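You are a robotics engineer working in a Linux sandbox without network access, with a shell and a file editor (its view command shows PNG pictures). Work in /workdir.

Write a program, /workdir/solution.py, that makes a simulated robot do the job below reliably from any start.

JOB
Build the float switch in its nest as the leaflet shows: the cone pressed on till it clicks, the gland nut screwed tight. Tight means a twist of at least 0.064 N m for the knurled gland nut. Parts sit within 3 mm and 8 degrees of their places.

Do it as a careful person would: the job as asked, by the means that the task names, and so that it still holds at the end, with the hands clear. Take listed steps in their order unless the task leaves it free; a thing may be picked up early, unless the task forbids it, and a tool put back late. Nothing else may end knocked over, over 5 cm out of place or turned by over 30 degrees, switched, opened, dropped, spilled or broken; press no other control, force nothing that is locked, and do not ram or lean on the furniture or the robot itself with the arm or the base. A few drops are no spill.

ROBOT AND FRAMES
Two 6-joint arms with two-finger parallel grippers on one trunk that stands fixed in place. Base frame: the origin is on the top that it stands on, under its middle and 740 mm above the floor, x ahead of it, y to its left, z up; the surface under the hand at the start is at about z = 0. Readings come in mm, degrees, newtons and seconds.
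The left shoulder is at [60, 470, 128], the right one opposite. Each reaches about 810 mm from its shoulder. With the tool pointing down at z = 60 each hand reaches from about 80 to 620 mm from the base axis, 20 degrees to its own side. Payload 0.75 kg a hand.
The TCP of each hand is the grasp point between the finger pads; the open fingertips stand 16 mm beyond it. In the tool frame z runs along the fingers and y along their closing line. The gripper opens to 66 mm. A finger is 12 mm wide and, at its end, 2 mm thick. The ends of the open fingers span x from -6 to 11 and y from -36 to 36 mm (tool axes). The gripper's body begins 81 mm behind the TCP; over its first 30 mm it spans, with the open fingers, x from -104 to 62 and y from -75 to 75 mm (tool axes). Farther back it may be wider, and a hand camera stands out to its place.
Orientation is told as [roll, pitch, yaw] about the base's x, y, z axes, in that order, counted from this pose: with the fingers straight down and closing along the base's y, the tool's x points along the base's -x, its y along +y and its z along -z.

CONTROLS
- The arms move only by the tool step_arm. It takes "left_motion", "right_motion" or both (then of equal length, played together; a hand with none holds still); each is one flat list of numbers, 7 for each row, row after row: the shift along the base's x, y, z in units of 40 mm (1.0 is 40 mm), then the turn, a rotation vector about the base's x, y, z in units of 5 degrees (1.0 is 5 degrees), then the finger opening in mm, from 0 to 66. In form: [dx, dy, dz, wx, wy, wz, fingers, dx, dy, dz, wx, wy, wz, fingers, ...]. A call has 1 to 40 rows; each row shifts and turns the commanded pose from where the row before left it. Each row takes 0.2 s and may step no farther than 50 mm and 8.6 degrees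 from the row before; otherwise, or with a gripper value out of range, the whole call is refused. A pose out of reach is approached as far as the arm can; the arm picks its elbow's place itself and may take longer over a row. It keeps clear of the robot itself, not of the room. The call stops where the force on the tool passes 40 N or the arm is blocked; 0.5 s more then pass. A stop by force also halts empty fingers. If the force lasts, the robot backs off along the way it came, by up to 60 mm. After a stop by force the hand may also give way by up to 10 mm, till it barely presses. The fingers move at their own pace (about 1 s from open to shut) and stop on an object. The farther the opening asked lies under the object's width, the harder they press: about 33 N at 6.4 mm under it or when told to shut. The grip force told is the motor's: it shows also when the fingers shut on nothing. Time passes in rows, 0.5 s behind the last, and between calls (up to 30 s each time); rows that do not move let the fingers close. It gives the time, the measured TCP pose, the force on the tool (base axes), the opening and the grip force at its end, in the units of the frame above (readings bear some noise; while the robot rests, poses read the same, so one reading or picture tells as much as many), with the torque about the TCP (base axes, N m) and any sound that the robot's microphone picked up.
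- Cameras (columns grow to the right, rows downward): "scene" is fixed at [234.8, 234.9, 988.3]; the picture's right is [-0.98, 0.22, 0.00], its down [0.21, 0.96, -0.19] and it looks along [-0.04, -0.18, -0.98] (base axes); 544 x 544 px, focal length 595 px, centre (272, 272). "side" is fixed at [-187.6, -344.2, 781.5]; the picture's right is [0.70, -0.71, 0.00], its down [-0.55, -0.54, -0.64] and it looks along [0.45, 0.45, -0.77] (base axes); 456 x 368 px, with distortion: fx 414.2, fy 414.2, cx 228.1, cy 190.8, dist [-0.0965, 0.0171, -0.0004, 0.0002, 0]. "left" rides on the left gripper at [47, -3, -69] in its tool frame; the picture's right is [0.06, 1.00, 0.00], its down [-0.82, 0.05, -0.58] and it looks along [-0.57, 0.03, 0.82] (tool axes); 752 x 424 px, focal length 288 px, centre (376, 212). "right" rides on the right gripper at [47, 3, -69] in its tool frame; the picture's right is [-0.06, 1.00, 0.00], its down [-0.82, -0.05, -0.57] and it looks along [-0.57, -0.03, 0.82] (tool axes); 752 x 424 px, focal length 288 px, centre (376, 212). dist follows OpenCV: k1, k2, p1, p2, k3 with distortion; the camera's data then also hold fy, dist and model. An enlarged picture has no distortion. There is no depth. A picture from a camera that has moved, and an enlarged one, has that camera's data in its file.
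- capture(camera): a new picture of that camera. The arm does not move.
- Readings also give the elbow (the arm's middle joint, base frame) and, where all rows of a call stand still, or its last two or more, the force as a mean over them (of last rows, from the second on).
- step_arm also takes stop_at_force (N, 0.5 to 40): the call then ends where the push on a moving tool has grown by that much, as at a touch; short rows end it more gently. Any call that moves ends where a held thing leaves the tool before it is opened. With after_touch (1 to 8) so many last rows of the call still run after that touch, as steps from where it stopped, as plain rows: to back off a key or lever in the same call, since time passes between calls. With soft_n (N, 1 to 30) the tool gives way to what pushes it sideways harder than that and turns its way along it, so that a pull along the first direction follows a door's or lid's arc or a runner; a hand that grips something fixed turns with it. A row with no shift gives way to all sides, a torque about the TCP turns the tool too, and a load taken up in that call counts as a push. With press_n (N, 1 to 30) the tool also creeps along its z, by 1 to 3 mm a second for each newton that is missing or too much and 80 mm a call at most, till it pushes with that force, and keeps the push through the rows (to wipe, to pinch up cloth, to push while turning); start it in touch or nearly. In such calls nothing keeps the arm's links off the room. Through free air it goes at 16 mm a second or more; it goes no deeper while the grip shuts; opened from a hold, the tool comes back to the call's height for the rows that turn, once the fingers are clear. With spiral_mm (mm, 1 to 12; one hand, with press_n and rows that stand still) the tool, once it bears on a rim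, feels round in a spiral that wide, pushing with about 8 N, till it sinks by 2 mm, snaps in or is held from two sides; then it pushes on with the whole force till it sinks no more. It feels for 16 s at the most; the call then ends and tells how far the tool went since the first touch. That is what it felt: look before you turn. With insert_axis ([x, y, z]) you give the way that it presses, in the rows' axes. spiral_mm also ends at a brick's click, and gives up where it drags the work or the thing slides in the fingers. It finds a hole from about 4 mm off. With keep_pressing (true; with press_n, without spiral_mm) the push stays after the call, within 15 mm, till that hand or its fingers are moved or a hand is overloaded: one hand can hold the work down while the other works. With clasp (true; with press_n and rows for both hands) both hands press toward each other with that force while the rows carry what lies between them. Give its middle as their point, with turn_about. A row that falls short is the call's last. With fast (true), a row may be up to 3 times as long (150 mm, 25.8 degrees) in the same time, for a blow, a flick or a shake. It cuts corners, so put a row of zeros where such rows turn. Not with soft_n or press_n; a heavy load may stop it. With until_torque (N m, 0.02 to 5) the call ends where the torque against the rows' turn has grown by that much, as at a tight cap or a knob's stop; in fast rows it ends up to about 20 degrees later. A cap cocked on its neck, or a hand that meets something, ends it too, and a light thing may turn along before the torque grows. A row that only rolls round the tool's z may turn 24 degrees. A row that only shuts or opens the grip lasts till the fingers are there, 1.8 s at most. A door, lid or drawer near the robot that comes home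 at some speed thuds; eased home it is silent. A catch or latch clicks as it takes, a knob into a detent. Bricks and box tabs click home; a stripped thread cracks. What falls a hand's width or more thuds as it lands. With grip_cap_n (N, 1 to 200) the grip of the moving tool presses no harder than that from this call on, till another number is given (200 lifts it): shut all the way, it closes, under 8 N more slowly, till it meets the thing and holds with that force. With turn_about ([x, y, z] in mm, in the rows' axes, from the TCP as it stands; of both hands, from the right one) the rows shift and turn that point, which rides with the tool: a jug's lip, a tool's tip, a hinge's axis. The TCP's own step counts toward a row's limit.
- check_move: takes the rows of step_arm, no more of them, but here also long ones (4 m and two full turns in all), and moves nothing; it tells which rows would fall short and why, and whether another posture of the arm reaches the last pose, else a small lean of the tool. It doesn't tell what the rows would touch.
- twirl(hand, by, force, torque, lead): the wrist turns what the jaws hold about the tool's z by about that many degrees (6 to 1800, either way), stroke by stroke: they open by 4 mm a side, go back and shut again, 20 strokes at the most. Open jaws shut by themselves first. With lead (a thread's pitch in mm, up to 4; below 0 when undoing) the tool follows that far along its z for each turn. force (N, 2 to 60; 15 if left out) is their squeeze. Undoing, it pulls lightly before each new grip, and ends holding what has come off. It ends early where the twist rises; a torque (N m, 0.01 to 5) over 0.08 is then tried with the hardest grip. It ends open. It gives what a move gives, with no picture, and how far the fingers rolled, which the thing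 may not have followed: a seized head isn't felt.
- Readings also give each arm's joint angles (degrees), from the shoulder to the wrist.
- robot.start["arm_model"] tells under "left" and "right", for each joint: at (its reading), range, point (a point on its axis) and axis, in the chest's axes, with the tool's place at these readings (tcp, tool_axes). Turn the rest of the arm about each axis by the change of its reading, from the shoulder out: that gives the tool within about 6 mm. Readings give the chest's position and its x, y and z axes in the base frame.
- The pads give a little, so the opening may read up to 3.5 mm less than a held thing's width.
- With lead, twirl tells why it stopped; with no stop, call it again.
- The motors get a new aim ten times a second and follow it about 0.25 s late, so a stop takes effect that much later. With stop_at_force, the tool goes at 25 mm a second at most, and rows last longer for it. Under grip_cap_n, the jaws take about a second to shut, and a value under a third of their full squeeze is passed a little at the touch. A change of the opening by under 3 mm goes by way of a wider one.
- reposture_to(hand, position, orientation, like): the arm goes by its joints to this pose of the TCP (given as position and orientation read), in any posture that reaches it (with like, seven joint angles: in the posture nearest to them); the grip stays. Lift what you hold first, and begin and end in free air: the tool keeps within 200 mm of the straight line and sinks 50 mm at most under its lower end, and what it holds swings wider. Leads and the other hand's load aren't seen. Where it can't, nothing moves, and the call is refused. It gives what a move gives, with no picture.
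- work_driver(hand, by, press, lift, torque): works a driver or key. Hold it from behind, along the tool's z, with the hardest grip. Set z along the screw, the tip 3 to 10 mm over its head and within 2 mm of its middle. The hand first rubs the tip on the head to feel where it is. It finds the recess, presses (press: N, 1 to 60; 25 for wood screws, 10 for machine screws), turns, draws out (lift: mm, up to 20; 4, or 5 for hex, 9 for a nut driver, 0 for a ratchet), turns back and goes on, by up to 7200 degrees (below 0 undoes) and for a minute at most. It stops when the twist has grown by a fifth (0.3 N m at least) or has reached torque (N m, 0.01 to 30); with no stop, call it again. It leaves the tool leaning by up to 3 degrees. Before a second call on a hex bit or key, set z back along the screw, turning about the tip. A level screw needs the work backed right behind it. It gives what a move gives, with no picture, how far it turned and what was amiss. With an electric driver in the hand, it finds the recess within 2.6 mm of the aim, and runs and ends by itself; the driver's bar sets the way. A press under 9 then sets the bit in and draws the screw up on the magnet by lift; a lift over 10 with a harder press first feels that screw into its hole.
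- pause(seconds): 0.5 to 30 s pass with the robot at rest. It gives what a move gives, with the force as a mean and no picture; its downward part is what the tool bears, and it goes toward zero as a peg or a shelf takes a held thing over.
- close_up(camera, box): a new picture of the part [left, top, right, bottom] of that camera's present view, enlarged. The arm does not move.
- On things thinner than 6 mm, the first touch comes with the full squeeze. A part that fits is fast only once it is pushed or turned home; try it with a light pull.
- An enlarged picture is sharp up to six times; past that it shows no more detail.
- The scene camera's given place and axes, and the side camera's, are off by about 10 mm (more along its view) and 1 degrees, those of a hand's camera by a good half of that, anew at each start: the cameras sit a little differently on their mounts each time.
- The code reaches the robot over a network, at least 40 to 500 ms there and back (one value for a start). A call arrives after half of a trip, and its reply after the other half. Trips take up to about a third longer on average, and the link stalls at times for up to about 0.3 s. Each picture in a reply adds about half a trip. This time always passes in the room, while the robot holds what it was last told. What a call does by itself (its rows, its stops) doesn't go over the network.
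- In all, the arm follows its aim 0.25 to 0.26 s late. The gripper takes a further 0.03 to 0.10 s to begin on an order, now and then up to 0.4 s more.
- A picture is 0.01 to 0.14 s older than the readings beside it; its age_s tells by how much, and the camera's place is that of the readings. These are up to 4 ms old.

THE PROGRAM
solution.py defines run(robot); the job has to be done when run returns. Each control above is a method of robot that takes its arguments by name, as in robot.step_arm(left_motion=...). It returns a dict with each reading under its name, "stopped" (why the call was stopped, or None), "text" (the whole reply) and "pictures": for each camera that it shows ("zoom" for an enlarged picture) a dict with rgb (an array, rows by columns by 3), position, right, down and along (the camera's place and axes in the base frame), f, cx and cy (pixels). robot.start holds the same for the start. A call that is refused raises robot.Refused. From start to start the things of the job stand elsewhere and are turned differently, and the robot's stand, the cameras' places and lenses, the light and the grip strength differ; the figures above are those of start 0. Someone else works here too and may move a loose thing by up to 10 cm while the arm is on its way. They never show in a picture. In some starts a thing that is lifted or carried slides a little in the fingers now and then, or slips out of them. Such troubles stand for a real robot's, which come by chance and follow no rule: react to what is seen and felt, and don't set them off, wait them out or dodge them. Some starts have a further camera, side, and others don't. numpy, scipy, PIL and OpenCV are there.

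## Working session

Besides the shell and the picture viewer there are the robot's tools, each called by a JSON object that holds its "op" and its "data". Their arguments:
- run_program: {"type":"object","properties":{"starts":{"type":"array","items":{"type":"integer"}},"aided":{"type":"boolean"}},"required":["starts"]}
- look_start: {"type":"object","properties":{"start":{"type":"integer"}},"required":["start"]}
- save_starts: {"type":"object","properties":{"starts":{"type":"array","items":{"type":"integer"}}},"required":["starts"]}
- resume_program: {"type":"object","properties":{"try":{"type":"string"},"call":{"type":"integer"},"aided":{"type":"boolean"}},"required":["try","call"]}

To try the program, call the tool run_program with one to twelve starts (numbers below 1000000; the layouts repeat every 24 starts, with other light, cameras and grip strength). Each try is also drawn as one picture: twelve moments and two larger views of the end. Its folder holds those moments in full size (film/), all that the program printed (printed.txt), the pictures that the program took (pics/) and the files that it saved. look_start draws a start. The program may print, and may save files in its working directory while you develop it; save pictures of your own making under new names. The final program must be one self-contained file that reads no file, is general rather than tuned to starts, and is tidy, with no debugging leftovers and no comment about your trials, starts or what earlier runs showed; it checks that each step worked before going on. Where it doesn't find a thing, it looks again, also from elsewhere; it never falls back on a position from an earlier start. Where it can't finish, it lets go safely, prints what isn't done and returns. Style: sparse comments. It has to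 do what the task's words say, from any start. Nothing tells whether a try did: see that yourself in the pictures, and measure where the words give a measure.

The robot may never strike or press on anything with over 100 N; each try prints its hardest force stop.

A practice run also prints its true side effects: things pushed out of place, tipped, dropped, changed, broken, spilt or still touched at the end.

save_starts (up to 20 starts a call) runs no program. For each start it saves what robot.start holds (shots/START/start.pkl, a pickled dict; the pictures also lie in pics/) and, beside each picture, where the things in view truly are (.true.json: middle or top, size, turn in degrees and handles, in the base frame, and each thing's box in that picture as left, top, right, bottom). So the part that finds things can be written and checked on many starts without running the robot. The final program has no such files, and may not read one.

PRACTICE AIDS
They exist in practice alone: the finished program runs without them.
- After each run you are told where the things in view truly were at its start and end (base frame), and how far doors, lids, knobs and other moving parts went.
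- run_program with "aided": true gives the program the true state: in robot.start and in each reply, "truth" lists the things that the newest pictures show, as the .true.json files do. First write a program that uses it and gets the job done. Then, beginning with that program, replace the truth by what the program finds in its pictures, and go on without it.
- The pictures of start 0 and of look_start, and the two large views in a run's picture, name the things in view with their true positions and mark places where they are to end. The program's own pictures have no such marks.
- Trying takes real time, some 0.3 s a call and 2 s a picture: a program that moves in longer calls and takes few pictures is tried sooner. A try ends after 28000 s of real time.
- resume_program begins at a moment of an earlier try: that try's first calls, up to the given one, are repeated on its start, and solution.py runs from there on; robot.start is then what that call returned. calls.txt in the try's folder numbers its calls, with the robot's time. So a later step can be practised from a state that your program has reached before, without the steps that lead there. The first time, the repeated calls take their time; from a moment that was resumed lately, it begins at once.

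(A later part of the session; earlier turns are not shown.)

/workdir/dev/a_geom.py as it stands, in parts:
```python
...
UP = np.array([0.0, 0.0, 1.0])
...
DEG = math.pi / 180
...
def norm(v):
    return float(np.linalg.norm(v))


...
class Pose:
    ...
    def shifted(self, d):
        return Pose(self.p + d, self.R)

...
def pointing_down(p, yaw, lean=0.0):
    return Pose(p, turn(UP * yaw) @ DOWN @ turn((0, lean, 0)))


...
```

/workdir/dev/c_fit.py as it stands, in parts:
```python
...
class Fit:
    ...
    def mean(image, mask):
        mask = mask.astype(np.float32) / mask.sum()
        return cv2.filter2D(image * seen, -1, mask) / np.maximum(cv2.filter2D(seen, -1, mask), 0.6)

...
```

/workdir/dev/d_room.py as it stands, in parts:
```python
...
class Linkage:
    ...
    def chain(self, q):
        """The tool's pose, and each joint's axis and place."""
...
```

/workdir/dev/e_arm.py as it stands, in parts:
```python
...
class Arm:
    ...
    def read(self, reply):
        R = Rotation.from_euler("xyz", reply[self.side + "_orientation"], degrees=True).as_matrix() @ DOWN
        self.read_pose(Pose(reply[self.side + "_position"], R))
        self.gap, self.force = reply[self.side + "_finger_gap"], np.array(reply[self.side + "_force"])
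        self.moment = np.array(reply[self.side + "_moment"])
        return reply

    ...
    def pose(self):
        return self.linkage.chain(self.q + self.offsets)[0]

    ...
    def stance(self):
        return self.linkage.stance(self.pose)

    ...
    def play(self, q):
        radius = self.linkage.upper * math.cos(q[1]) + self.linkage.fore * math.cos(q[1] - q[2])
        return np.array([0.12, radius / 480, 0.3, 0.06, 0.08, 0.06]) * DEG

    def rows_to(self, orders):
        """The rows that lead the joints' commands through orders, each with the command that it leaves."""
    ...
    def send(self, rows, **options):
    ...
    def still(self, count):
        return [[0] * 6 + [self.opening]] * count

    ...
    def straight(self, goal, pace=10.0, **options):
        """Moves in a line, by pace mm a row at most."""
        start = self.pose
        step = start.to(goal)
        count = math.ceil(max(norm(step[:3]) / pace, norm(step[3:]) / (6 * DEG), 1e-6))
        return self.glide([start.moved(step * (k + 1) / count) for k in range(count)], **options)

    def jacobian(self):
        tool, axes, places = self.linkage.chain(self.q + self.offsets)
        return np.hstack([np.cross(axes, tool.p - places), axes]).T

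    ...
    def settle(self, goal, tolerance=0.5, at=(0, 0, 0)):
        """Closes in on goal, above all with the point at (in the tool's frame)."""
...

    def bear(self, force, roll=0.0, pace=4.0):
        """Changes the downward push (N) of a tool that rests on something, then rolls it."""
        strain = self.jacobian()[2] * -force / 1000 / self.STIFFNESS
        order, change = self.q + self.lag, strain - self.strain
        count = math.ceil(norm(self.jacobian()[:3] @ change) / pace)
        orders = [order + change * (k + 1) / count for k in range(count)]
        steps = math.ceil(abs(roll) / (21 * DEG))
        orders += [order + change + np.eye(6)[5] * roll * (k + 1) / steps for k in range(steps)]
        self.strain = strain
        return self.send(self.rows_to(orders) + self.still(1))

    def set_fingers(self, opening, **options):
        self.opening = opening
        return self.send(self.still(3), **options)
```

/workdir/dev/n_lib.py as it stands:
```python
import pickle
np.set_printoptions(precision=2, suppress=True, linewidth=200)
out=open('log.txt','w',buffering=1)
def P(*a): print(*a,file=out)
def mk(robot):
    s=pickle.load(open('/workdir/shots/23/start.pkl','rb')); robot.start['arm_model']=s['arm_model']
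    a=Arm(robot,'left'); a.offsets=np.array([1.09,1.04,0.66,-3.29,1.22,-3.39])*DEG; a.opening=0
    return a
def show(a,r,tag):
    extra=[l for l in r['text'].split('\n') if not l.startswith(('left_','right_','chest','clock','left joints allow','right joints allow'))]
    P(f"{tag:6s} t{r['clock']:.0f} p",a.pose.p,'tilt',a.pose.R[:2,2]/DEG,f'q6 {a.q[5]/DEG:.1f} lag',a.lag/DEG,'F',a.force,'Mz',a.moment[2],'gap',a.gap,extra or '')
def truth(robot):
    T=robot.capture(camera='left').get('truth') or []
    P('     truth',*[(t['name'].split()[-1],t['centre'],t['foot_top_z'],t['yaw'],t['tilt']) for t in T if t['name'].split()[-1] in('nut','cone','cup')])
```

```bash
cd /workdir; cut -c1-200 $(ls -d runs/* | tail -1)/log.txt | sed 's/  */ /g'
```

```text
open t460 p [146.31 67.45 135.23] tilt [-1.58 -0.77] q6 -93.1 lag [ 0.04 -0.12 0.07 0.4 0.13 -0.07] F [ 0.4 -2.4 -3.9] Mz 0.02 gap 34.4 
up t462 p [146.33 66.09 144.23] tilt [-0.97 -1.82] q6 -93.5 lag [ 0.22 1.7 -0.5 -0.38 -0.46 0.35] F [ 0.7 2. -7.3] Mz 0.0 gap 34.4 
roll t464 p [145.68 65.54 148.83] tilt [-1.53 -2.1 ] q6 86.9 lag [ 0.02 1.49 0.09 0.26 -1.12 -0.1 ] F [-1.4 2.4 -5.1] Mz -0.01 gap 34.4 
roll t468 p [146.93 64.51 149.6 ] tilt [-0.95 -2.37] q6 -152.8 lag [ 0.13 1.44 0.18 -0.27 -0.86 -0.39] F [-0.2 1.3 -3.8] Mz -0.03 gap 34.4 
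roll 157.18649853719006
False
at t477 p [146.89 69.46 128.76] tilt [-0.06 0.17] q6 -154.1 lag [ 0.32 -0.23 0.49 -0.18 -0.89 -0. ] F [ 0.2 -2.9 4.2] Mz 0.04 gap 34.4 
press t481 p [146.89 69.53 127.21] tilt [-0.21 0.42] q6 -154.2 lag [ 0.28 -0.88 1.25 -0.09 -0.97 0.03] F [-1.2 -4.1 15.8] Mz 0.04 gap 23.5 
turn t484 p [146.81 69.4 125.92] tilt [-0.35 0.17] q6 -4.5 lag [ 0.2 -0.93 0.93 0.13 -0.49 0.36] F [-0.1 -4.5 12.7] Mz 0.03 gap 23.2 
turn t487 p [145.87 70.47 125.29] tilt [-0.59 0.63] q6 145.6 lag [ 0.23 -0.8 0.98 0.3 -0.9 0.25] F [-1.2 0.5 11.3] Mz 0.04 gap 23.2 
 truth ('cup', [150.0, 71.0, 33.0], [8.0, 58.0], 124.0, 0) ('cone', [150.0, 71.0, 80.0], [50.0, 110.0], 123.0, 0) ('nut', [150.0, 71.0, 118.0], [107.0, 129.0], 113.0, 0)
back t495 p [148.74 70.8 124.92] tilt [-0.21 0.81] q6 -153.8 lag [ 0.03 0.21 0.37 -0.19 -0.97 -0.29] F [-1.7 4.8 -1.3] Mz -0.06 gap 34.2 
at t496 p [144.98 67.2 127.87] tilt [0.06 0.25] q6 -154.2 lag [ 0.16 2. -0.04 -0.32 -0.93 0.02] F [ 0.2 -0.3 -5.7] Mz -0.03 gap 34.2 
press t500 p [144.68 67. 129.16] tilt [0.01 0.05] q6 -154.1 lag [ 0.16 0.95 0.73 -0.26 -0.95 0. ] F [ 1.1 -7.2 1.7] Mz -0.01 gap 23.4 
turn t503 p [145.12 69.08 128.46] tilt [-0.06 0.25] q6 -4.4 lag [ 0.03 0.77 0.32 -0.2 -0.93 0.31] F [ 1.3 -1.9 2.5] Mz 0.0 gap 23.4 
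turn t506 p [146.1 69.38 128.56] tilt [-0.02 0.35] q6 145.7 lag [-0.08 0.81 0.39 -0.27 -1.07 0.14] F [0.7 2.5 0.1] Mz 0.01 gap 23.4 
 truth ('cup', [150.0, 69.0, 33.0], [8.0, 58.0], 6.0, 0) ('cone', [150.0, 69.0, 80.0], [50.0, 110.0], 5.0, 0) ('nut', [150.0, 69.0, 118.0], [107.0, 129.0], 173.0, 0)
back t514 p [145.5 65.53 132.51] tilt [ 0.17 -0.5 ] q6 -154.3 lag [ 0.11 1.61 0.32 -0.28 -0.93 0.17] F [ 0.7 -0.5 -4.3] Mz -0.02 gap 34.4 
at t515 p [145.9 70.33 124.32] tilt [-0.2 0.84] q6 -154.2 lag [ 0.4 -0.16 0.53 -0.19 -0.88 0.12] F [ 0.4 -3.3 4.6] Mz 0.01 gap 34.4 
press t519 p [146.38 70.6 123.65] tilt [-0.3 0.85] q6 -154.1 lag [ 0.28 -1.01 1.16 -0.1 -0.85 -0.02] F [ 1.5 -9.2 19.3] Mz 0.05 gap 23.8 
turn t522 p [146.91 69.88 123.25] tilt [-0.4 0.36] q6 -4.5 lag [ 0.13 -1.14 0.91 0.13 -0.26 0.34] F [ 0.3 -4. 14.2] Mz 0.04 gap 23.8 
turn t524 p [145.17 71.26 121.82] tilt [-0.59 1.2 ] q6 145.6 lag [ 0.32 -0.83 1.06 0.19 -0.93 0.22] F [-2.1 3.6 10. ] Mz 0.04 gap 23.8 
 truth ('cup', [150.0, 71.0, 33.0], [8.0, 58.0], 5.0, 0) ('cone', [150.0, 71.0, 80.0], [50.0, 110.0], 5.0, 0) ('nut', [150.0, 71.0, 116.0], [105.0, 127.0], -127.0, 0)
back t533 p [147.37 71.28 120.97] tilt [-0.3 1.26] q6 -154.0 lag [ 0.17 0.18 0.35 -0.19 -0.79 -0.1 ] F [ 0.2 -2.3 3.4] Mz 0.0 gap 33.8 
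at t534 p [146.4 69.52 125.13] tilt [-0.25 0.62] q6 -153.9 lag [-0.07 1.77 -0.39 -0.09 -0.85 -0.2 ] F [ 0.7 1.3 -7. ] Mz -0.02 gap 33.8 
press t537 p [146.03 68.55 126.7 ] tilt [-0.13 0.3 ] q6 -154.2 lag [ 0.03 0.74 0.45 -0.13 -0.77 0.12] F [ 1.8 -4.6 0.7] Mz 0.0 gap 23.5 
turn t540 p [146.13 69.14 126. ] tilt [-0.18 0.31] q6 -4.2 lag [-0.02 0.69 0.23 -0.08 -0.63 0.1 ] F [ 2.6 -8.6 5.7] Mz 0.07 gap 23.3 
turn t543 p [146. 69.32 126.13] tilt [-0.3 0.48] q6 145.9 lag [-0.05 0.77 0.37 0.01 -0.88 -0.03] F [0.6 2.2 0.6] Mz 0.02 gap 23.3 
 truth ('cup', [149.0, 69.0, 33.0], [8.0, 58.0], -101.0, 0) ('cone', [149.0, 69.0, 80.0], [50.0, 110.0], -102.0, 0) ('nut', [149.0, 69.0, 115.0], [104.0, 126.0], -67.0, 0)
back t551 p [146.28 65.89 130.36] tilt [ 0. -0.38] q6 -153.9 lag [ 0.07 1.49 0.25 -0.13 -0.73 -0.25] F [ 0.1 -2.4 -2.8] Mz -0.09 gap 34.3 
at t553 p [146.51 70.19 120.69] tilt [-0.32 1.17] q6 -154.2 lag [ 0.32 -0.06 0.54 -0.14 -0.71 0.02] F [-0.4 -1.1 2. ] Mz -0.06 gap 34.3 
press t556 p [146.39 70.67 120.2 ] tilt [-0.39 1.29] q6 -154.1 lag [ 0.3 -0.93 1.18 -0.08 -0.82 -0.01] F [ 0.7 -9.2 19.8] Mz 0.05 gap 23.5 
turn t558 p [147.2 70.81 120.14] tilt [-0.1 1.29] q6 -124.6 lag [ 0.33 -0.96 1.13 -0.38 -0.74 0.5 ] F [ 0. -6.2 15.2] Mz 0.08 gap 23.5 
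turn t560 p [147.51 70.28 119.87] tilt [-0.27 1.01] q6 -94.3 lag [ 0.19 -0.99 1.04 -0.19 -0.43 0.14] F [ 1.5 -9.3 18.7] Mz 0.05 gap 23.5 
 truth ('cup', [149.0, 70.0, 33.0], [8.0, 58.0], -102.0, 0) ('cone', [149.0, 70.0, 80.0], [50.0, 110.0], -103.0, 0) ('nut', [149.0, 71.0, 115.0], [104.0, 126.0], -127.0, 0)
turn t562 p [147.31 70.36 119.79] tilt [-0.37 0.98] q6 -64.3 lag [ 0.17 -1.01 0.99 -0.05 -0.38 0.13] F [ 1.1 -7.1 13.5] Mz 0.04 gap 23.5 
turn t564 p [147.41 70.24 119.71] tilt [-0.51 0.85] q6 -34.4 lag [ 0.08 -1.04 0.93 0.14 -0.25 0.28] F [ 1.3 -8.6 17.3] Mz 0.05 gap 23.5 
 truth ('cup', [150.0, 71.0, 33.0], [8.0, 59.0], -102.0, 1) ('cone', [150.0, 72.0, 81.0], [50.0, 111.0], -102.0, 1) ('nut', [150.0, 73.0, 115.0], [104.0, 126.0], 173.0, 1)
turn t566 p [147.3 70.63 119.62] tilt [-0.56 0.91] q6 -4.0 lag [ 0.06 -1.06 0.88 0.21 -0.29 -0.17] F [ 0.2 -2. 12.4] Mz 0.04 gap 23.5 
turn t568 p [147.38 71.03 119.62] tilt [-0.54 1.12] q6 25.9 lag [ 0.07 -1.01 0.96 0.15 -0.52 0.02] F [ 0.1 -4.2 12.9] Mz -0.01 gap 23.5 
 truth ('cup', [150.0, 72.0, 34.0], [7.0, 60.0], -101.0, 2) ('cone', [151.0, 73.0, 81.0], [50.0, 112.0], -102.0, 2) ('nut', [151.0, 75.0, 115.0], [104.0, 127.0], 113.0, 2)
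turn t570 p [147.47 71.43 119.42] tilt [-0.52 1.26] q6 55.8 lag [ 0.07 -0.98 0.95 0.09 -0.63 0.04] F [ 0.4 -4.3 15.2] Mz 0.01 gap 23.5 
turn t572 p [147.16 71.41 119.16] tilt [-0.68 1.3 ] q6 85.9 lag [ 0.04 -0.92 0.98 0.23 -0.69 0. ] F [-1.1 -2.5 11.3] Mz 0.07 gap 23.6 
 truth ('cup', [150.0, 71.0, 34.0], [7.0, 60.0], -101.0, 2) ('cone', [152.0, 73.0, 81.0], [49.0, 113.0], -102.0, 2) ('nut', [153.0, 73.0, 115.0], [103.0, 127.0], 52.0, 2)
turn t574 p [146.08 71.42 118.46] tilt [-0.69 1.38] q6 115.5 lag [ 0.19 -0.88 0.9 0.26 -0.65 0.38] F [-1.8 0.5 11.2] Mz 0.06 gap 23.6 
turn t576 p [145.97 71.73 118.06] tilt [-0.59 1.61] q6 145.8 lag [ 0.27 -0.78 0.95 0.1 -0.82 0.08] F [-1.4 -1. 10.8] Mz 0.08 gap 23.5 
 truth ('cup', [150.0, 71.0, 33.0], [8.0, 59.0], -102.0, 1) ('cone', [151.0, 71.0, 81.0], [50.0, 111.0], -102.0, 1) ('nut', [151.0, 72.0, 114.0], [103.0, 126.0], -8.0, 1)
back t584 p [147.93 72.44 117.54] tilt [-0.41 2. ] q6 -153.9 lag [ 0.11 0.3 0.41 -0.24 -1.05 -0.28] F [0. 3.3 0. ] Mz 0.01 gap 33.5 
at t585 p [144.97 67.94 122.57] tilt [-0.15 1.02] q6 -154.0 lag [ 0.17 2. -0.18 -0.28 -0.95 -0.12] F [ 0.6 1.7 -6.3] Mz 0.02 gap 33.5 
press t589 p [144.6 67.07 123.93] tilt [-0.03 0.69] q6 -154.2 lag [ 0.26 0.96 0.59 -0.34 -0.85 0.09] F [ 0.5 -6.4 0.2] Mz 0.02 gap 23.8 
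turn t590 p [144.48 67.75 123.15] tilt [-0.15 0.78] q6 -124.2 lag [ 0.21 0.95 0.42 -0.24 -0.8 0.11] F [ 0.2 -5.6 3.1] Mz 0.03 gap 23.8 
turn t592 p [144.48 67.96 123.04] tilt [-0.09 0.76] q6 -94.4 lag [ 0.23 0.9 0.32 -0.28 -0.73 0.28] F [ 0.6 -7.1 3.5] Mz 0.05 gap 23.8 
 truth ('cup', [150.0, 70.0, 33.0], [8.0, 58.0], -116.0, 0) ('cone', [150.0, 70.0, 80.0], [50.0, 111.0], -117.0, 0) ('nut', [150.0, 70.0, 114.0], [103.0, 125.0], -68.0, 1)
turn t594 p [145.05 68.31 123.28] tilt [-0.32 0.76] q6 -64.2 lag [ 0.04 0.87 0.34 -0.06 -0.81 0.06] F [-0.7 -1.7 1.5] Mz 0.01 gap 23.8 
turn t596 p [146.13 68.82 123.16] tilt [-0.23 0.84] q6 -34.1 lag [-0.07 0.87 0.3 -0.13 -0.85 -0.01] F [0.4 0.1 0. ] Mz 0.03 gap 23.8 
 truth ('cup', [150.0, 69.0, 33.0], [8.0, 59.0], -117.0, 1) ('cone', [151.0, 69.0, 81.0], [50.0, 111.0], -118.0, 1) ('nut', [152.0, 68.0, 114.0], [103.0, 125.0], -128.0, 1)
turn t598 p [146.43 69.01 123.15] tilt [-0.22 0.79] q6 -3.8 lag [-0.12 0.82 0.23 -0.16 -0.78 -0.29] F [ 1.1 -1.7 0.6] Mz 0.05 gap 23.8 
turn t600 p [146.53 69.11 123.15] tilt [-0.23 0.74] q6 25.8 lag [-0.14 0.77 0.16 -0.14 -0.7 0.05] F [ 1. -0.4 0.1] Mz 0.07 gap 23.8 
 truth ('cup', [149.0, 69.0, 34.0], [8.0, 60.0], -124.0, 1) ('cone', [150.0, 68.0, 81.0], [50.0, 112.0], -124.0, 1) ('nut', [150.0, 68.0, 114.0], [103.0, 126.0], 172.0, 1)
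turn t602 p [146.62 69.31 123.25] tilt [-0.23 0.83] q6 55.9 lag [-0.15 0.79 0.21 -0.15 -0.83 -0.07] F [ 1.5 -3.5 -0.1] Mz 0.04 gap 23.6 
turn t604 p [146.81 69.41 123.36] tilt [-0.25 0.9 ] q6 85.9 lag [-0.18 0.82 0.28 -0.15 -0.94 -0.07] F [1.1 2.6 0.5] Mz 0.0 gap 23.6 
 truth ('cup', [149.0, 70.0, 34.0], [8.0, 60.0], -124.0, 1) ('cone', [149.0, 70.0, 81.0], [51.0, 112.0], -124.0, 1) ('nut', [148.0, 70.0, 114.0], [103.0, 126.0], 112.0, 1)
turn t607 p [146.42 69.12 123.55] tilt [-0.17 0.91] q6 116.1 lag [-0.09 0.85 0.34 -0.22 -0.98 -0.21] F [ 0. 1.5 -0.1] Mz 0.02 gap 23.6 
turn t608 p [146.32 69.03 123.65] tilt [-0.16 0.91] q6 145.8 lag [-0.06 0.85 0.37 -0.25 -1. 0.12] F [ 1.1 -4.1 -0.1] Mz 0.06 gap 23.6 
 truth ('cup', [149.0, 71.0, 35.0], [9.0, 60.0], -124.0, 1) ('cone', [149.0, 71.0, 82.0], [51.0, 112.0], -125.0, 1) ('nut', [148.0, 72.0, 115.0], [103.0, 126.0], 53.0, 1)
back t616 p [146. 65.68 127.29] tilt [0.03 0.12] q6 -153.7 lag [ 0.09 1.62 0.21 -0.27 -0.82 -0.4 ] F [ 1.1 -3. -3.7] Mz -0.02 gap 33.6 
at t618 p [146.11 70.09 120.49] tilt [-0.29 1.26] q6 -154.0 lag [ 0.36 -0.28 0.48 -0.19 -0.78 -0.09] F [ 0.3 -2.6 4.8] Mz -0.02 gap 33.6 
press t621 p [146.22 70.28 119.49] tilt [-0.31 1.16] q6 -154.0 lag [ 0.31 -1.2 0.95 -0.16 -0.55 -0.13] F [ 1.1 -8.9 20.8] Mz 0.05 gap 23.5 
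turn t623 p [147.11 70.5 119.76] tilt [-0.16 1.21] q6 -124.4 lag [ 0.26 -1.21 0.99 -0.3 -0.6 0.27] F [-0.6 -3.9 15.6] Mz 0.08 gap 23.5 
turn t625 p [147.41 70.27 119.49] tilt [-0.3 1.11] q6 -94.3 lag [ 0.15 -1.18 0.97 -0.17 -0.49 0.15] F [ 0. -1.6 13.5] Mz 0.02 gap 23.5 
 truth ('cup', [149.0, 70.0, 33.0], [8.0, 58.0], -126.0, 0) ('cone', [149.0, 71.0, 80.0], [50.0, 110.0], -126.0, 0) ('nut', [150.0, 71.0, 113.0], [102.0, 124.0], -7.0, 0)
turn t627 p [147.42 70.06 119.3 ] tilt [-0.37 1. ] q6 -64.6 lag [ 0.11 -1.2 0.92 -0.05 -0.35 0.42] F [ 1. -8.5 16.2] Mz 0.09 gap 23.5 
turn t629 p [147.02 69.95 119.31] tilt [-0.44 0.92] q6 -34.3 lag [ 0.13 -1.23 0.87 0.06 -0.26 0.22] F [ 0.7 0.1 12.4] Mz 0.01 gap 23.4 
 truth ('cup', [150.0, 71.0, 33.0], [8.0, 59.0], -125.0, 1) ('cone', [150.0, 72.0, 80.0], [50.0, 111.0], -126.0, 1) ('nut', [149.0, 72.0, 113.0], [102.0, 124.0], -68.0, 1)
turn t631 p [146.82 70.05 119.01] tilt [-0.47 0.96] q6 -4.4 lag [ 0.15 -1.21 0.84 0.09 -0.27 0.29] F [ 0.2 -2.1 12. ] Mz 0.02 gap 23.4 
turn t633 p [146.99 70.4 118.88] tilt [-0.76 1.07] q6 25.9 lag [-0.01 -1.15 0.89 0.36 -0.43 -0.08] F [ 0.1 1. 11.2] Mz 0.08 gap 23.5 
 truth ('cup', [150.0, 71.0, 33.0], [8.0, 59.0], -124.0, 2) ('cone', [151.0, 73.0, 81.0], [50.0, 112.0], -125.0, 2) ('nut', [151.0, 73.0, 113.0], [101.0, 124.0], -128.0, 2)
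turn t635 p [147.28 70.61 118.67] tilt [-0.66 1.25] q6 55.9 lag [ 0.01 -1.06 0.97 0.27 -0.59 -0.02] F [-1.3 0.8 10.8] Mz 0.05 gap 23.5 
turn t637 p [146.88 70.72 118.36] tilt [-0.6 1.43] q6 85.9 lag [ 0.1 -0.98 1.02 0.15 -0.73 -0.06] F [-1.6 3.5 9.3] Mz 0.0 gap 23.6 
 truth ('cup', [150.0, 71.0, 34.0], [7.0, 60.0], -124.0, 2) ('cone', [152.0, 72.0, 81.0], [50.0, 112.0], -125.0, 2) ('nut', [152.0, 73.0, 112.0], [101.0, 124.0], 171.0, 2)
turn t639 p [145.5 70.63 117.78] tilt [-0.61 1.66] q6 115.7 lag [ 0.31 -0.84 1.11 0.1 -0.91 0.19] F [-1.9 2.3 11. ] Mz 0.03 gap 23.6 
turn t641 p [145.6 70.94 117.26] tilt [-0.52 1.69] q6 145.6 lag [ 0.34 -0.86 0.98 -0.01 -0.82 0.23] F [-0.2 -5.7 14.3] Mz 0.05 gap 23.5 
 truth ('cup', [150.0, 71.0, 33.0], [8.0, 58.0], -124.0, 0) ('cone', [150.0, 71.0, 80.0], [50.0, 110.0], -125.0, 0) ('nut', [150.0, 71.0, 112.0], [101.0, 123.0], 110.0, 0)
back t649 p [147.95 71.74 116.36] tilt [-0.39 2.1 ] q6 -153.9 lag [ 0.1 0.27 0.43 -0.29 -1.02 -0.22] F [-0.3 5.2 -0.6] Mz -0.01 gap 33.5 
at t651 p [145.86 67.5 121.03] tilt [-0.29 1.26] q6 -153.9 lag [-0.01 2.03 0.06 -0.19 -1.06 -0.2 ] F [-0.8 2.2 -6. ] Mz -0.04 gap 33.5 
press t654 p [145.4 66.52 122.19] tilt [-0.2 0.83] q6 -154.1 lag [ 0.08 0.96 0.74 -0.18 -0.84 0. ] F [ 3.9 -11.6 5.1] Mz 0.01 gap 23.5 
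turn t656 p [144.5 67.14 122.07] tilt [-0.15 0.78] q6 -124.3 lag [ 0.2 0.78 0.47 -0.22 -0.66 0.13] F [ 2. -10.3 6.8] Mz 0.05 gap 23.5 
turn t658 p [144.29 67.43 122.18] tilt [-0.22 0.82] q6 -94.3 lag [ 0.19 0.75 0.45 -0.17 -0.72 0.14] F [ 0.7 -5.3 4.5] Mz 0.08 gap 23.5 
 truth ('cup', [150.0, 70.0, 33.0], [8.0, 59.0], -125.0, 1) ('cone', [151.0, 69.0, 81.0], [50.0, 111.0], -125.0, 1) ('nut', [151.0, 69.0, 112.0], [101.0, 123.0], 49.0, 1)
turn t660 p [144.29 67.44 122.17] tilt [-0.2 0.83] q6 -64.2 lag [ 0.2 0.76 0.45 -0.18 -0.74 0.1 ] F [ 1.7 -6.8 4.4] Mz 0.09 gap 23.5 
turn t662 p [145.27 68.12 122.17] tilt [-0.22 0.84] q6 -34.2 lag [ 0.04 0.68 0.34 -0.16 -0.72 0.04] F [ 0.6 -2.7 3.5] Mz 0.05 gap 23.5 
 truth ('cup', [150.0, 69.0, 33.0], [8.0, 59.0], -124.0, 1) ('cone', [151.0, 68.0, 81.0], [50.0, 112.0], -125.0, 1) ('nut', [151.0, 67.0, 112.0], [100.0, 123.0], -10.0, 1)
turn t664 p [146.24 68.61 122.17] tilt [-0.24 0.9 ] q6 -4.0 lag [-0.11 0.67 0.33 -0.15 -0.78 -0.15] F [ 1.2 -3.1 1.5] Mz 0.03 gap 23.5 
turn t666 p [146.73 68.9 122.08] tilt [-0.27 0.95] q6 25.8 lag [-0.19 0.68 0.32 -0.13 -0.82 0.02] F [ 1.5 0.6 -0.7] Mz 0.07 gap 23.5 
 truth ('cup', [149.0, 69.0, 34.0], [8.0, 60.0], -124.0, 1) ('cone', [150.0, 68.0, 81.0], [50.0, 112.0], -125.0, 1) ('nut', [150.0, 67.0, 112.0], [100.0, 123.0], -70.0, 2)
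turn t668 p [146.92 69. 121.97] tilt [-0.23 0.97] q6 56.0 lag [-0.2 0.68 0.3 -0.18 -0.81 -0.17] F [ 1.7 -1. 0.9] Mz 0.08 gap 23.4 
turn t670 p [147.32 68.99 121.98] tilt [-0.27 0.99] q6 86.1 lag [-0.27 0.72 0.35 -0.15 -0.86 -0.22] F [ 1.8 2.2 -0.2] Mz 0.08 gap 23.4 
 truth ('cup', [149.0, 70.0, 34.0], [8.0, 59.0], -124.0, 1) ('cone', [149.0, 70.0, 81.0], [51.0, 112.0], -124.0, 1) ('nut', [148.0, 69.0, 112.0], [100.0, 123.0], -130.0, 1)
turn t672 p [146.74 68.71 122.06] tilt [-0.17 0.92] q6 116.0 lag [-0.14 0.68 0.31 -0.23 -0.77 -0.13] F [ 0.9 0.4 -0.2] Mz 0.02 gap 23.4 
turn t674 p [146.04 68.61 122.18] tilt [-0.23 0.98] q6 145.8 lag [-0.07 0.71 0.38 -0.2 -0.87 0.03] F [0.6 2. 0. ] Mz -0.03 gap 23.4 
 truth ('cup', [149.0, 71.0, 34.0], [8.0, 60.0], -143.0, 1) ('cone', [148.0, 71.0, 81.0], [51.0, 112.0], -144.0, 1) ('nut', [148.0, 72.0, 112.0], [100.0, 123.0], 170.0, 1)
back t682 p [145.23 65.25 125.25] tilt [-0.16 0.18] q6 -153.7 lag [ 0.09 1.5 0.13 -0.09 -0.59 -0.4 ] F [ 2.7 -8.8 -0.5] Mz -0.01 gap 34.4 
```

```bash
cd /workdir; python3 - <<'EOF'
p='dev/e_arm.py'; s=open(p).read()
a=s.index('    def bear('); b=s.index('    def set_fingers')
s=s[:a]+'''    def bear(self, force, roll=0.0, pace=21 * DEG, **options):
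        """Sets the downward push (N) of a tool that rests on something, then rolls it by pace a row."""
        strain = self.jacobian()[2] * -force / 1000 / self.STIFFNESS
        slack = self.slack.copy()
        slack[1:3] = (np.sign(strain) * self.play(self.q))[1:3]
        order, change = self.q + self.lag, strain + slack - self.strain - self.slack
        self.strain, self.slack = strain, slack
        count = math.ceil(norm(self.jacobian()[:3] @ change) / 5 - 0.05)
        orders = [order + change * (k + 1) / count for k in range(count)]
        steps = math.ceil(abs(roll) / pace)
        orders += [order + change + np.eye(6)[5] * roll * (k + 1) / steps for k in range(steps)]
        return self.send(self.rows_to(orders) + self.still(1), **options)

'''+s[b:]
open(p,'w').write(s)
EOF
cat > dev/n4.py <<'EOF'
def run(robot):
    a=mk(robot)
    show(a,a.set_fingers(34),'open')
    a.command=a.linkage.chain(a.q+np.array([0,1.7,-.35,0.1,-.95,0])*DEG)[0]
    a.straight(a.pose.shifted(UP*3))
    a.bear(0,-60*DEG)
    yaw=a.stance[0]+a.stance[3]
    z=108.5
    for stroke in range(8):
        goal=pointing_down([146.9,68.7,z+4+16],yaw)
        P(a.settle(goal,0.6))
        show(a,a.set_fingers(0),'shut')
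        if stroke<7:
            show(a,a.bear(10,(300 if stroke<6 else 240)*DEG),'turn')
        else:
            for F,n in ((10,16),(20,7),(28,6)):
                for k in range(n):
                    r=a.bear(F,10*DEG,5*DEG); show(a,r,f'F{F}')
                    P('      mean',np.mean([a.moment[2]]+[robot.pause(seconds=.5)['left_moment'][2] for _ in range(3)]).round(3))
                    truth(robot)
        a.bear(0)
        a.set_fingers(34)
        truth(robot)
        show(a,a.bear(0,-a.q[5]-155*DEG),'back'); z=max(z-1.25,100)
EOF
cat dev/a_geom.py dev/b_models.py dev/d_room.py dev/e_arm.py dev/n_lib.py dev/n4.py > solution.py
```

```text
(no output)
```

{"op": "resume_program", "data": {"try": "014_start23", "call": 272, "aided": true}}

```text
start 23: the program ran to its end; ended at 809 s after 228 calls; force stops 0; side effects: none; picture: runs/019_start23/film.png
truly, at the start (base frame, mm): float cup middle [110.0, -56.0, 25.0], turned 130.0 degrees; ball guide middle [161.0, 285.0, 25.0], turned -83.0 degrees; steel ball middle [192.0, -115.0, 10.0], turned -170.0 degrees; microswitch carrier middle [281.0, 21.0, 13.0], turned 50.0 degrees; float gasket middle [118.0, 161.0, 4.0], turned 167.0 degrees; float cone middle [264.0, 357.0, 30.0], turned 177.0 degrees; knurled gland nut middle [218.0, 149.0, 11.0], turned 64.0 degrees; ball rest middle [200.0, -170.0, 6.0], turned 90.0 degrees
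truly, at the end (base frame, mm): float cup middle [150.0, 70.0, 33.0], turned 0.0 degrees; float gasket middle [150.0, 70.0, 46.0], turned 39.0 degrees; float cone middle [150.0, 70.0, 80.0], turned -34.0 degrees; knurled gland nut middle [150.0, 70.0, 111.0], turned -107.0 degrees; ball rest middle [200.0, -170.0, 6.0], turned 90.0 degrees; leaflet middle [-164.0, 54.0, 133.0], turned 91.0 degrees
```

```bash
cd /workdir; cat > dev/nl.py <<'EOF'
import sys,re,glob
d=sorted(glob.glob('/workdir/runs/*'))[-1]
o=''
for l in open(d+'/log.txt'):
    l=re.sub(r' +',' ',l.rstrip())
    if 'truth' in l:
        m=re.findall(r"\('(\w+)', \[(.*?)\], \[(.*?)\], (\S+), (\d+)\)",l)
        o+=' | '+' '.join(f"{n} z{float(c.split(',')[2]):.0f} y{float(y):.0f} t{t}" for n,c,f,y,t in m if n!='cone')
    elif 'mean' in l: o+=l
    else: o+='\n'+re.sub(r'lag \[(\S* ?\S+ \S+ \S+ \S+ \S+) (\S+) ?\]',r'lag6 \2',l) if len(sys.argv)<2 else '\n'+l
print(o)
EOF
python3 dev/nl.py
```

```text
open t460 p [146.31 67.45 135.23] tilt [-1.58 -0.77] q6 -93.1 lag6 -0.07 F [ 0.4 -2.4 -3.9] Mz 0.02 gap 34.4
True
shut t472 p [146.03 68.85 128.96] tilt [-0.16 -0.21] q6 -154.3 lag6 0.11 F [ 2.3 -11.2 0.6] Mz 0.0 gap 23.4
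turn t477 p [145.15 69.57 126.83] tilt [-0.07 -0.15] q6 145.8 lag6 0.06 F [-0.6 -2.3 10. ] Mz 0.02 gap 23.2 | cup z33 y126 t0 nut z118 y112 t0
back t486 p [145.45 69.09 128.81] tilt [ 0.02 -0.33] q6 -154.6 lag6 -0.36 F [-0.9 3.6 -3.1] Mz -0.04 gap 34.2
True
shut t491 p [146.64 68.87 126.25] tilt [0.07 0.23] q6 -153.8 lag6 -0.11 F [ 0.1 -1.1 4.5] Mz 0.03 gap 23.4
turn t496 p [145.84 69.45 124.38] tilt [-0.08 0.41] q6 146.0 lag6 0.09 F [ 0.8 -4.6 14. ] Mz 0.05 gap 23.4 | cup z33 y125 t0 nut z117 y172 t0
back t504 p [145.44 69.25 125.79] tilt [-0.13 0.34] q6 -155.0 lag6 -0.17 F [-0.5 3.7 -2.6] Mz 0.0 gap 34.4
True
shut t510 p [146.27 68.76 125.55] tilt [-0.01 -0.06] q6 -153.8 lag6 -0.21 F [ 1.1 -6.3 0. ] Mz 0.0 gap 23.8
turn t515 p [145.78 69.78 124.11] tilt [0.15 0.06] q6 146.0 lag6 0.05 F [ 0.3 -2.2 13. ] Mz 0.06 gap 23.8 | cup z33 y124 t0 nut z116 y-128 t0
back t524 p [145.56 69.85 124.75] tilt [-0.1 0.01] q6 -154.6 lag6 -0.58 F [-0.6 1.7 -0.6] Mz 0.02 gap 33.8
False
shut t533 p [147.26 68.64 126.15] tilt [-0.05 -0.24] q6 -154.1 lag6 -0.14 F [ 1. -4.6 0.2] Mz -0.05 gap 23.4
turn t538 p [146.45 69.7 123.79] tilt [-0.28 -0.08] q6 145.9 lag6 -0.14 F [ 0.4 -5. 11.6] Mz 0.06 gap 23.2 | cup z33 y124 t0 nut z115 y-68 t0
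back t547 p [147.83 69.22 125.87] tilt [-0.14 -0.16] q6 -155.0 lag6 -0.31 F [ 0.7 -2.5 1. ] Mz -0.01 gap 34.1
False
shut t556 p [147.19 68.93 121.19] tilt [-0.02 0.28] q6 -154.2 lag6 0.03 F [-0.1 -5.6 7. ] Mz 0.0 gap 23.5
turn t561 p [146.79 69.9 119.3 ] tilt [-0.13 0.22] q6 145.6 lag6 0.25 F [ 0. -3.8 11.2] Mz 0.03 gap 23.4 | cup z33 y122 t0 nut z113 y-8 t0
back t570 p [146.85 70.42 120.79] tilt [-0.1 0.44] q6 -155.0 lag6 -0.29 F [-1.1 6.3 -4. ] Mz -0.01 gap 34.4
True
shut t575 p [146.69 69.14 123.05] tilt [-0.02 -0.15] q6 -154.0 lag6 -0.14 F [ 0.6 -5.3 0.1] Mz -0.07 gap 23.8
turn t580 p [146.8 69.85 121.23] tilt [ 0.09 -0.01] q6 145.8 lag6 0.01 F [ 0.5 -6.7 15.7] Mz 0.04 gap 23.8 | cup z33 y122 t0 nut z112 y52 t0
back t589 p [147.26 70.66 122.61] tilt [0.15 0.16] q6 -154.8 lag6 -0.46 F [-0.4 1.3 -0.7] Mz -0.03 gap 33.8
False
shut t599 p [146.41 68.74 123.15] tilt [-0.07 -0.33] q6 -154.1 lag6 0.11 F [ 0.3 -4.1 -0.8] Mz -0.01 gap 23.3
turn t603 p [147.3 69.73 121.63] tilt [ 0. -0.28] q6 86.1 lag6 -0.09 F [ 0. -6.1 18.8] Mz 0.05 gap 23.3 | cup z33 y121 t0 nut z111 y172 t0
back t611 p [147.48 69.8 122.56] tilt [-0.18 -0.37] q6 -154.8 lag6 -0.57 F [-1.8 3.6 -2.2] Mz -0.03 gap 34.3
True
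shut t614 p [146.52 68.5 119.12] tilt [-0.13 0.2 ] q6 -154.1 lag6 -0.3 F [-1.2 9.3 -0.3] Mz 0.04 gap 23.8
F10 t616 p [146.23 68.73 118.99] tilt [0.02 0.36] q6 -144.5 lag6 0.06 F [ 0.6 3.1 10.9] Mz 0.07 gap 23.8 mean 0.03 | cup z33 y121 t0 nut z111 y162 t0
F10 t623 p [146.13 68.85 118.78] tilt [0.09 0.45] q6 -134.4 lag6 -0.07 F [ 0.9 -4.6 17.5] Mz 0.09 gap 23.8 mean 0.057 | cup z33 y121 t0 nut z111 y152 t0
F10 t629 p [145.92 69.25 118.78] tilt [0.08 0.43] q6 -124.3 lag6 -0.16 F [ 1.4 -5.6 17.4] Mz 0.06 gap 23.8 mean 0.065 | cup z33 y121 t0 nut z111 y142 t0
F10 t636 p [146.02 69.35 118.87] tilt [0.11 0.5 ] q6 -114.5 lag6 0.05 F [ 0.1 -0.1 14.2] Mz 0.02 gap 23.8 mean 0.025 | cup z33 y120 t0 nut z111 y132 t0
F10 t642 p [145.92 69.36 118.76] tilt [0.16 0.5 ] q6 -104.6 lag6 0.12 F [ 0.2 0.9 14.7] Mz 0.06 gap 23.8 mean 0.06 | cup z33 y120 t0 nut z111 y122 t0
F10 t648 p [145.83 69.27 118.76] tilt [0.2 0.53] q6 -94.5 lag6 0.08 F [ 0.1 -0.1 13.3] Mz 0.02 gap 23.8 mean 0.038 | cup z33 y120 t0 nut z111 y112 t0
F10 t655 p [145.83 69.28 118.65] tilt [0.25 0.53] q6 -84.4 lag6 -0.06 F [ 0.6 -1.2 15.4] Mz 0.06 gap 23.8 mean 0.05 | cup z33 y120 t0 nut z111 y102 t0
F10 t661 p [145.83 69.27 118.66] tilt [0.2 0.53] q6 -74.5 lag6 0.02 F [ 1.1 -0.9 14.8] Mz 0.04 gap 23.8 mean 0.035 | cup z33 y120 t0 nut z111 y92 t0
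F10 t667 p [145.65 69.3 118.52] tilt [0.36 0.51] q6 -64.5 lag6 0.09 F [-0.3 -2. 14.8] Mz 0.06 gap 23.8 mean 0.048 | cup z33 y120 t0 nut z111 y82 t0
F10 t674 p [145.74 69.28 118.54] tilt [0.29 0.46] q6 -54.6 lag6 0.13 F [ 0.4 -3.4 17.3] Mz 0.07 gap 23.8 mean 0.06 | cup z33 y119 t0 nut z110 y72 t0
F10 t680 p [145.64 69.39 118.53] tilt [0.32 0.45] q6 -45.0 lag6 0.57 F [-0.2 -0.8 15. ] Mz 0.12 gap 23.8 mean 0.055 | cup z33 y119 t0 nut z110 y62 t0
F10 t686 p [145.65 69.39 118.43] tilt [0.3 0.4] q6 -35.0 lag6 0.55 F [ 0.4 1. 13.7] Mz 0.13 gap 23.8 mean 0.053 | cup z33 y117 t0 nut z110 y52 t0
F10 t693 p [145.75 69.39 118.33] tilt [0.31 0.43] q6 -25.2 lag6 0.74 F [ 2.1 -4.8 17.2] Mz 0.18 gap 23.8 mean 0.082 | cup z33 y115 t0 nut z110 y42 t0
F10 t699 p [145.85 69.39 118.32] tilt [0.35 0.38] q6 -14.9 lag6 0.44 F [-0.1 -1.6 15.2] Mz 0.09 gap 23.8 mean 0.032 | cup z33 y105 t0 nut z110 y32 t0
F10 t706 p [145.86 69.2 118.31] tilt [0.38 0.32] q6 -5.4 lag6 0.95 F [ 0.8 -4.2 15.7] Mz 0.15 gap 23.8 mean 0.06 | cup z33 y96 t0 nut z110 y22 t0
F10 t712 p [145.76 69.5 118.3 ] tilt [0.38 0.27] q6 5.0 lag6 0.54 F [ 0.3 -3.6 17.5] Mz 0.2 gap 23.8 mean 0.09 | cup z33 y85 t0 nut z110 y12 t0
F20 t719 p [145.64 70.58 116.23] tilt [0.3 0.57] q6 14.7 lag6 0.89 F [ 1.9 -6.2 23.6] Mz 0.16 gap 23.5 mean 0.128 | cup z33 y84 t0 nut z110 y10 t0
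F20 t725 p [145.56 70.36 116.04] tilt [0.22 0.39] q6 24.7 lag6 0.81 F [ 2. -7.7 25.5] Mz 0.25 gap 23.5 mean 0.175 | cup z33 y76 t0 nut z110 y1 t0
F20 t732 p [145.96 70.58 116.11] tilt [0.35 0.38] q6 34.6 lag6 0.94 F [ 0.9 -0.7 18.9] Mz 0.2 gap 23.4 mean 0.14 | cup z33 y69 t0 nut z110 y-8 t0
F20 t738 p [145.96 70.38 116.01] tilt [0.35 0.34] q6 44.7 lag6 0.83 F [ 2. -3.4 19.9] Mz 0.2 gap 23.4 mean 0.115 | cup z33 y61 t0 nut z110 y-19 t0
F20 t744 p [145.97 70.17 116.02] tilt [0.31 0.29] q6 54.6 lag6 1. F [ 2. -6.2 23.8] Mz 0.23 gap 23.4 mean 0.155 | cup z33 y53 t0 nut z110 y-28 t0
F20 t750 p [146.28 70.29 116.08] tilt [0.42 0.14] q6 64.7 lag6 0.82 F [ 1.9 -3.5 20. ] Mz 0.25 gap 23.4 mean 0.137 | cup z33 y46 t0 nut z110 y-38 t0
F20 t757 p [146.37 70.06 116.02] tilt [0.26 0.11] q6 75.2 lag6 0.4 F [ 1.7 -5.3 22.6] Mz 0.19 gap 23.4 mean 0.082 | cup z33 y37 t0 nut z110 y-49 t0
F28 t764 p [146.36 70.45 116.02] tilt [0.22 0.19] q6 84.4 lag6 1.18 F [ 2.6 -5. 28. ] Mz 0.24 gap 23.5 mean 0.182 | cup z33 y31 t0 nut z110 y-58 t0
F28 t770 p [146.46 70.45 116.02] tilt [0.21 0.08] q6 94.6 lag6 0.96 F [ 2.6 -8.1 28.3] Mz 0.29 gap 23.5 mean 0.2 | cup z33 y27 t0 nut z110 y-67 t0
F28 t776 p [146.48 70.26 116. ] tilt [ 0.27 -0.03] q6 104.7 lag6 0.81 F [ 1.9 -5.8 27.3] Mz 0.23 gap 23.5 mean 0.142 | cup z33 y20 t0 nut z110 y-77 t0
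F28 t783 p [146.38 70.15 116.02] tilt [ 0.23 -0.02] q6 114.6 lag6 0.91 F [ 1.6 -8. 26.7] Mz 0.2 gap 23.5 mean 0.135 | cup z33 y13 t0 nut z110 y-87 t0
F28 t789 p [146.08 70.04 116.03] tilt [ 0.15 -0.09] q6 124.9 lag6 0.69 F [ 1.4 -2. 25.6] Mz 0.27 gap 23.5 mean 0.16 | cup z33 y7 t1 nut z110 y-97 t1
F28 t795 p [145.98 69.83 116.14] tilt [ 0.08 -0.08] q6 134.8 lag6 0.76 F [ 2.3 -6.3 27.4] Mz 0.21 gap 23.5 mean 0.17 | cup z33 y1 t1 nut z110 y-107 t1 | cup z33 y0 t0 nut z111 y-107 t0
back t809 p [144.43 68.95 120.78] tilt [-0.04 0.21] q6 -154.7 lag6 -0.44 F [-3.2 8.7 -4.5] Mz -0.07 gap 34.6
```

```bash
cd /workdir; cat > dev/n5.py <<'EOF'
def run(robot):
    a=mk(robot)
    a.set_fingers(34)
    a.command=a.linkage.chain(a.q+np.array([0,1.7,-.35,0.1,-.95,0])*DEG)[0]
    a.straight(a.pose.shifted(UP*3))
    a.bear(0,-60*DEG)
    yaw=a.stance[0]+a.stance[3]
    z=108.5
    for stroke in range(8):
        goal=pointing_down([146.9,68.7,z+4+16],yaw)
        a.settle(goal,1.0)
        a.set_fingers(0)
        if stroke<7:
            a.bear(14)
            show(a,a.bear(14,(300 if stroke<6 else 290)*DEG,until_torque=0.07),'turn')
        else:
            a.bear(20)
            for k in range(34):
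                order=a.q+a.lag+np.eye(6)[5]*3*DEG
                show(a,a.send(a.rows_to([order])),'step')
                T={t['name'].split()[-1]:t for t in robot.capture(camera='left')['truth']}
                P('   mean rel',T['nut']['yaw']-T['cone']['yaw'],'cone',T['cone']['yaw'],'cup',T['cup']['yaw'])
            c=a.command; r=a.bear(20,60*DEG,6*DEG,until_torque=0.02); show(a,r,'until'); truth(robot)
            if r['stopped']:
                show(a,a.send(a.still(2)),'rest')
        a.bear(0)
        a.set_fingers(34)
        truth(robot)
        show(a,a.bear(0,-a.q[5]-155*DEG),'back'); z=max(z-1.25,100)
    # stop semantics
    a.straight(a.pose.shifted(UP*30)); show(a,a.bear(0,180*DEG),'roll'); show(a,a.bear(0,-180*DEG),'roll')
    show(a,a.set_fingers(0),'shut')
    c=a.command; r=a.straight(a.pose.shifted(-UP*30),2,stop_at_force=8); show(a,r,'touch')
    show(a,a.send(a.still(2)),'rest')
    show(a,a.straight(a.pose.shifted(UP*30)),'up'); show(a,a.bear(0,90*DEG),'roll'); show(a,a.bear(0,90*DEG),'roll'); show(a,a.bear(0,90*DEG),'roll'); show(a,a.bear(0,-270*DEG),'roll')
EOF
cat dev/a_geom.py dev/b_models.py dev/d_room.py dev/e_arm.py dev/n_lib.py dev/n5.py > solution.py
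```

```text
(no output)
```

{"op": "resume_program", "data": {"try": "014_start23", "call": 272, "aided": true}}

```text
start 23: the program ran to its end; ended at 709 s after 156 calls; force stops 0; side effects: none; picture: runs/020_start23/film.png
truly, at the start (base frame, mm): float cup middle [110.0, -56.0, 25.0], turned 130.0 degrees; ball guide middle [161.0, 285.0, 25.0], turned -83.0 degrees; steel ball middle [192.0, -115.0, 10.0], turned -170.0 degrees; microswitch carrier middle [281.0, 21.0, 13.0], turned 50.0 degrees; float gasket middle [118.0, 161.0, 4.0], turned 167.0 degrees; float cone middle [264.0, 357.0, 30.0], turned 177.0 degrees; knurled gland nut middle [218.0, 149.0, 11.0], turned 64.0 degrees; ball rest middle [200.0, -170.0, 6.0], turned 90.0 degrees
truly, at the end (base frame, mm): float cup middle [150.0, 70.0, 33.0], turned 47.0 degrees; float gasket middle [150.0, 70.0, 46.0], turned 85.0 degrees; float cone middle [150.0, 70.0, 80.0], turned 28.0 degrees; knurled gland nut middle [150.0, 70.0, 111.0], turned -45.0 degrees; ball rest middle [200.0, -170.0, 6.0], turned 90.0 degrees; leaflet middle [-164.0, 54.0, 133.0], turned 91.0 degrees
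```

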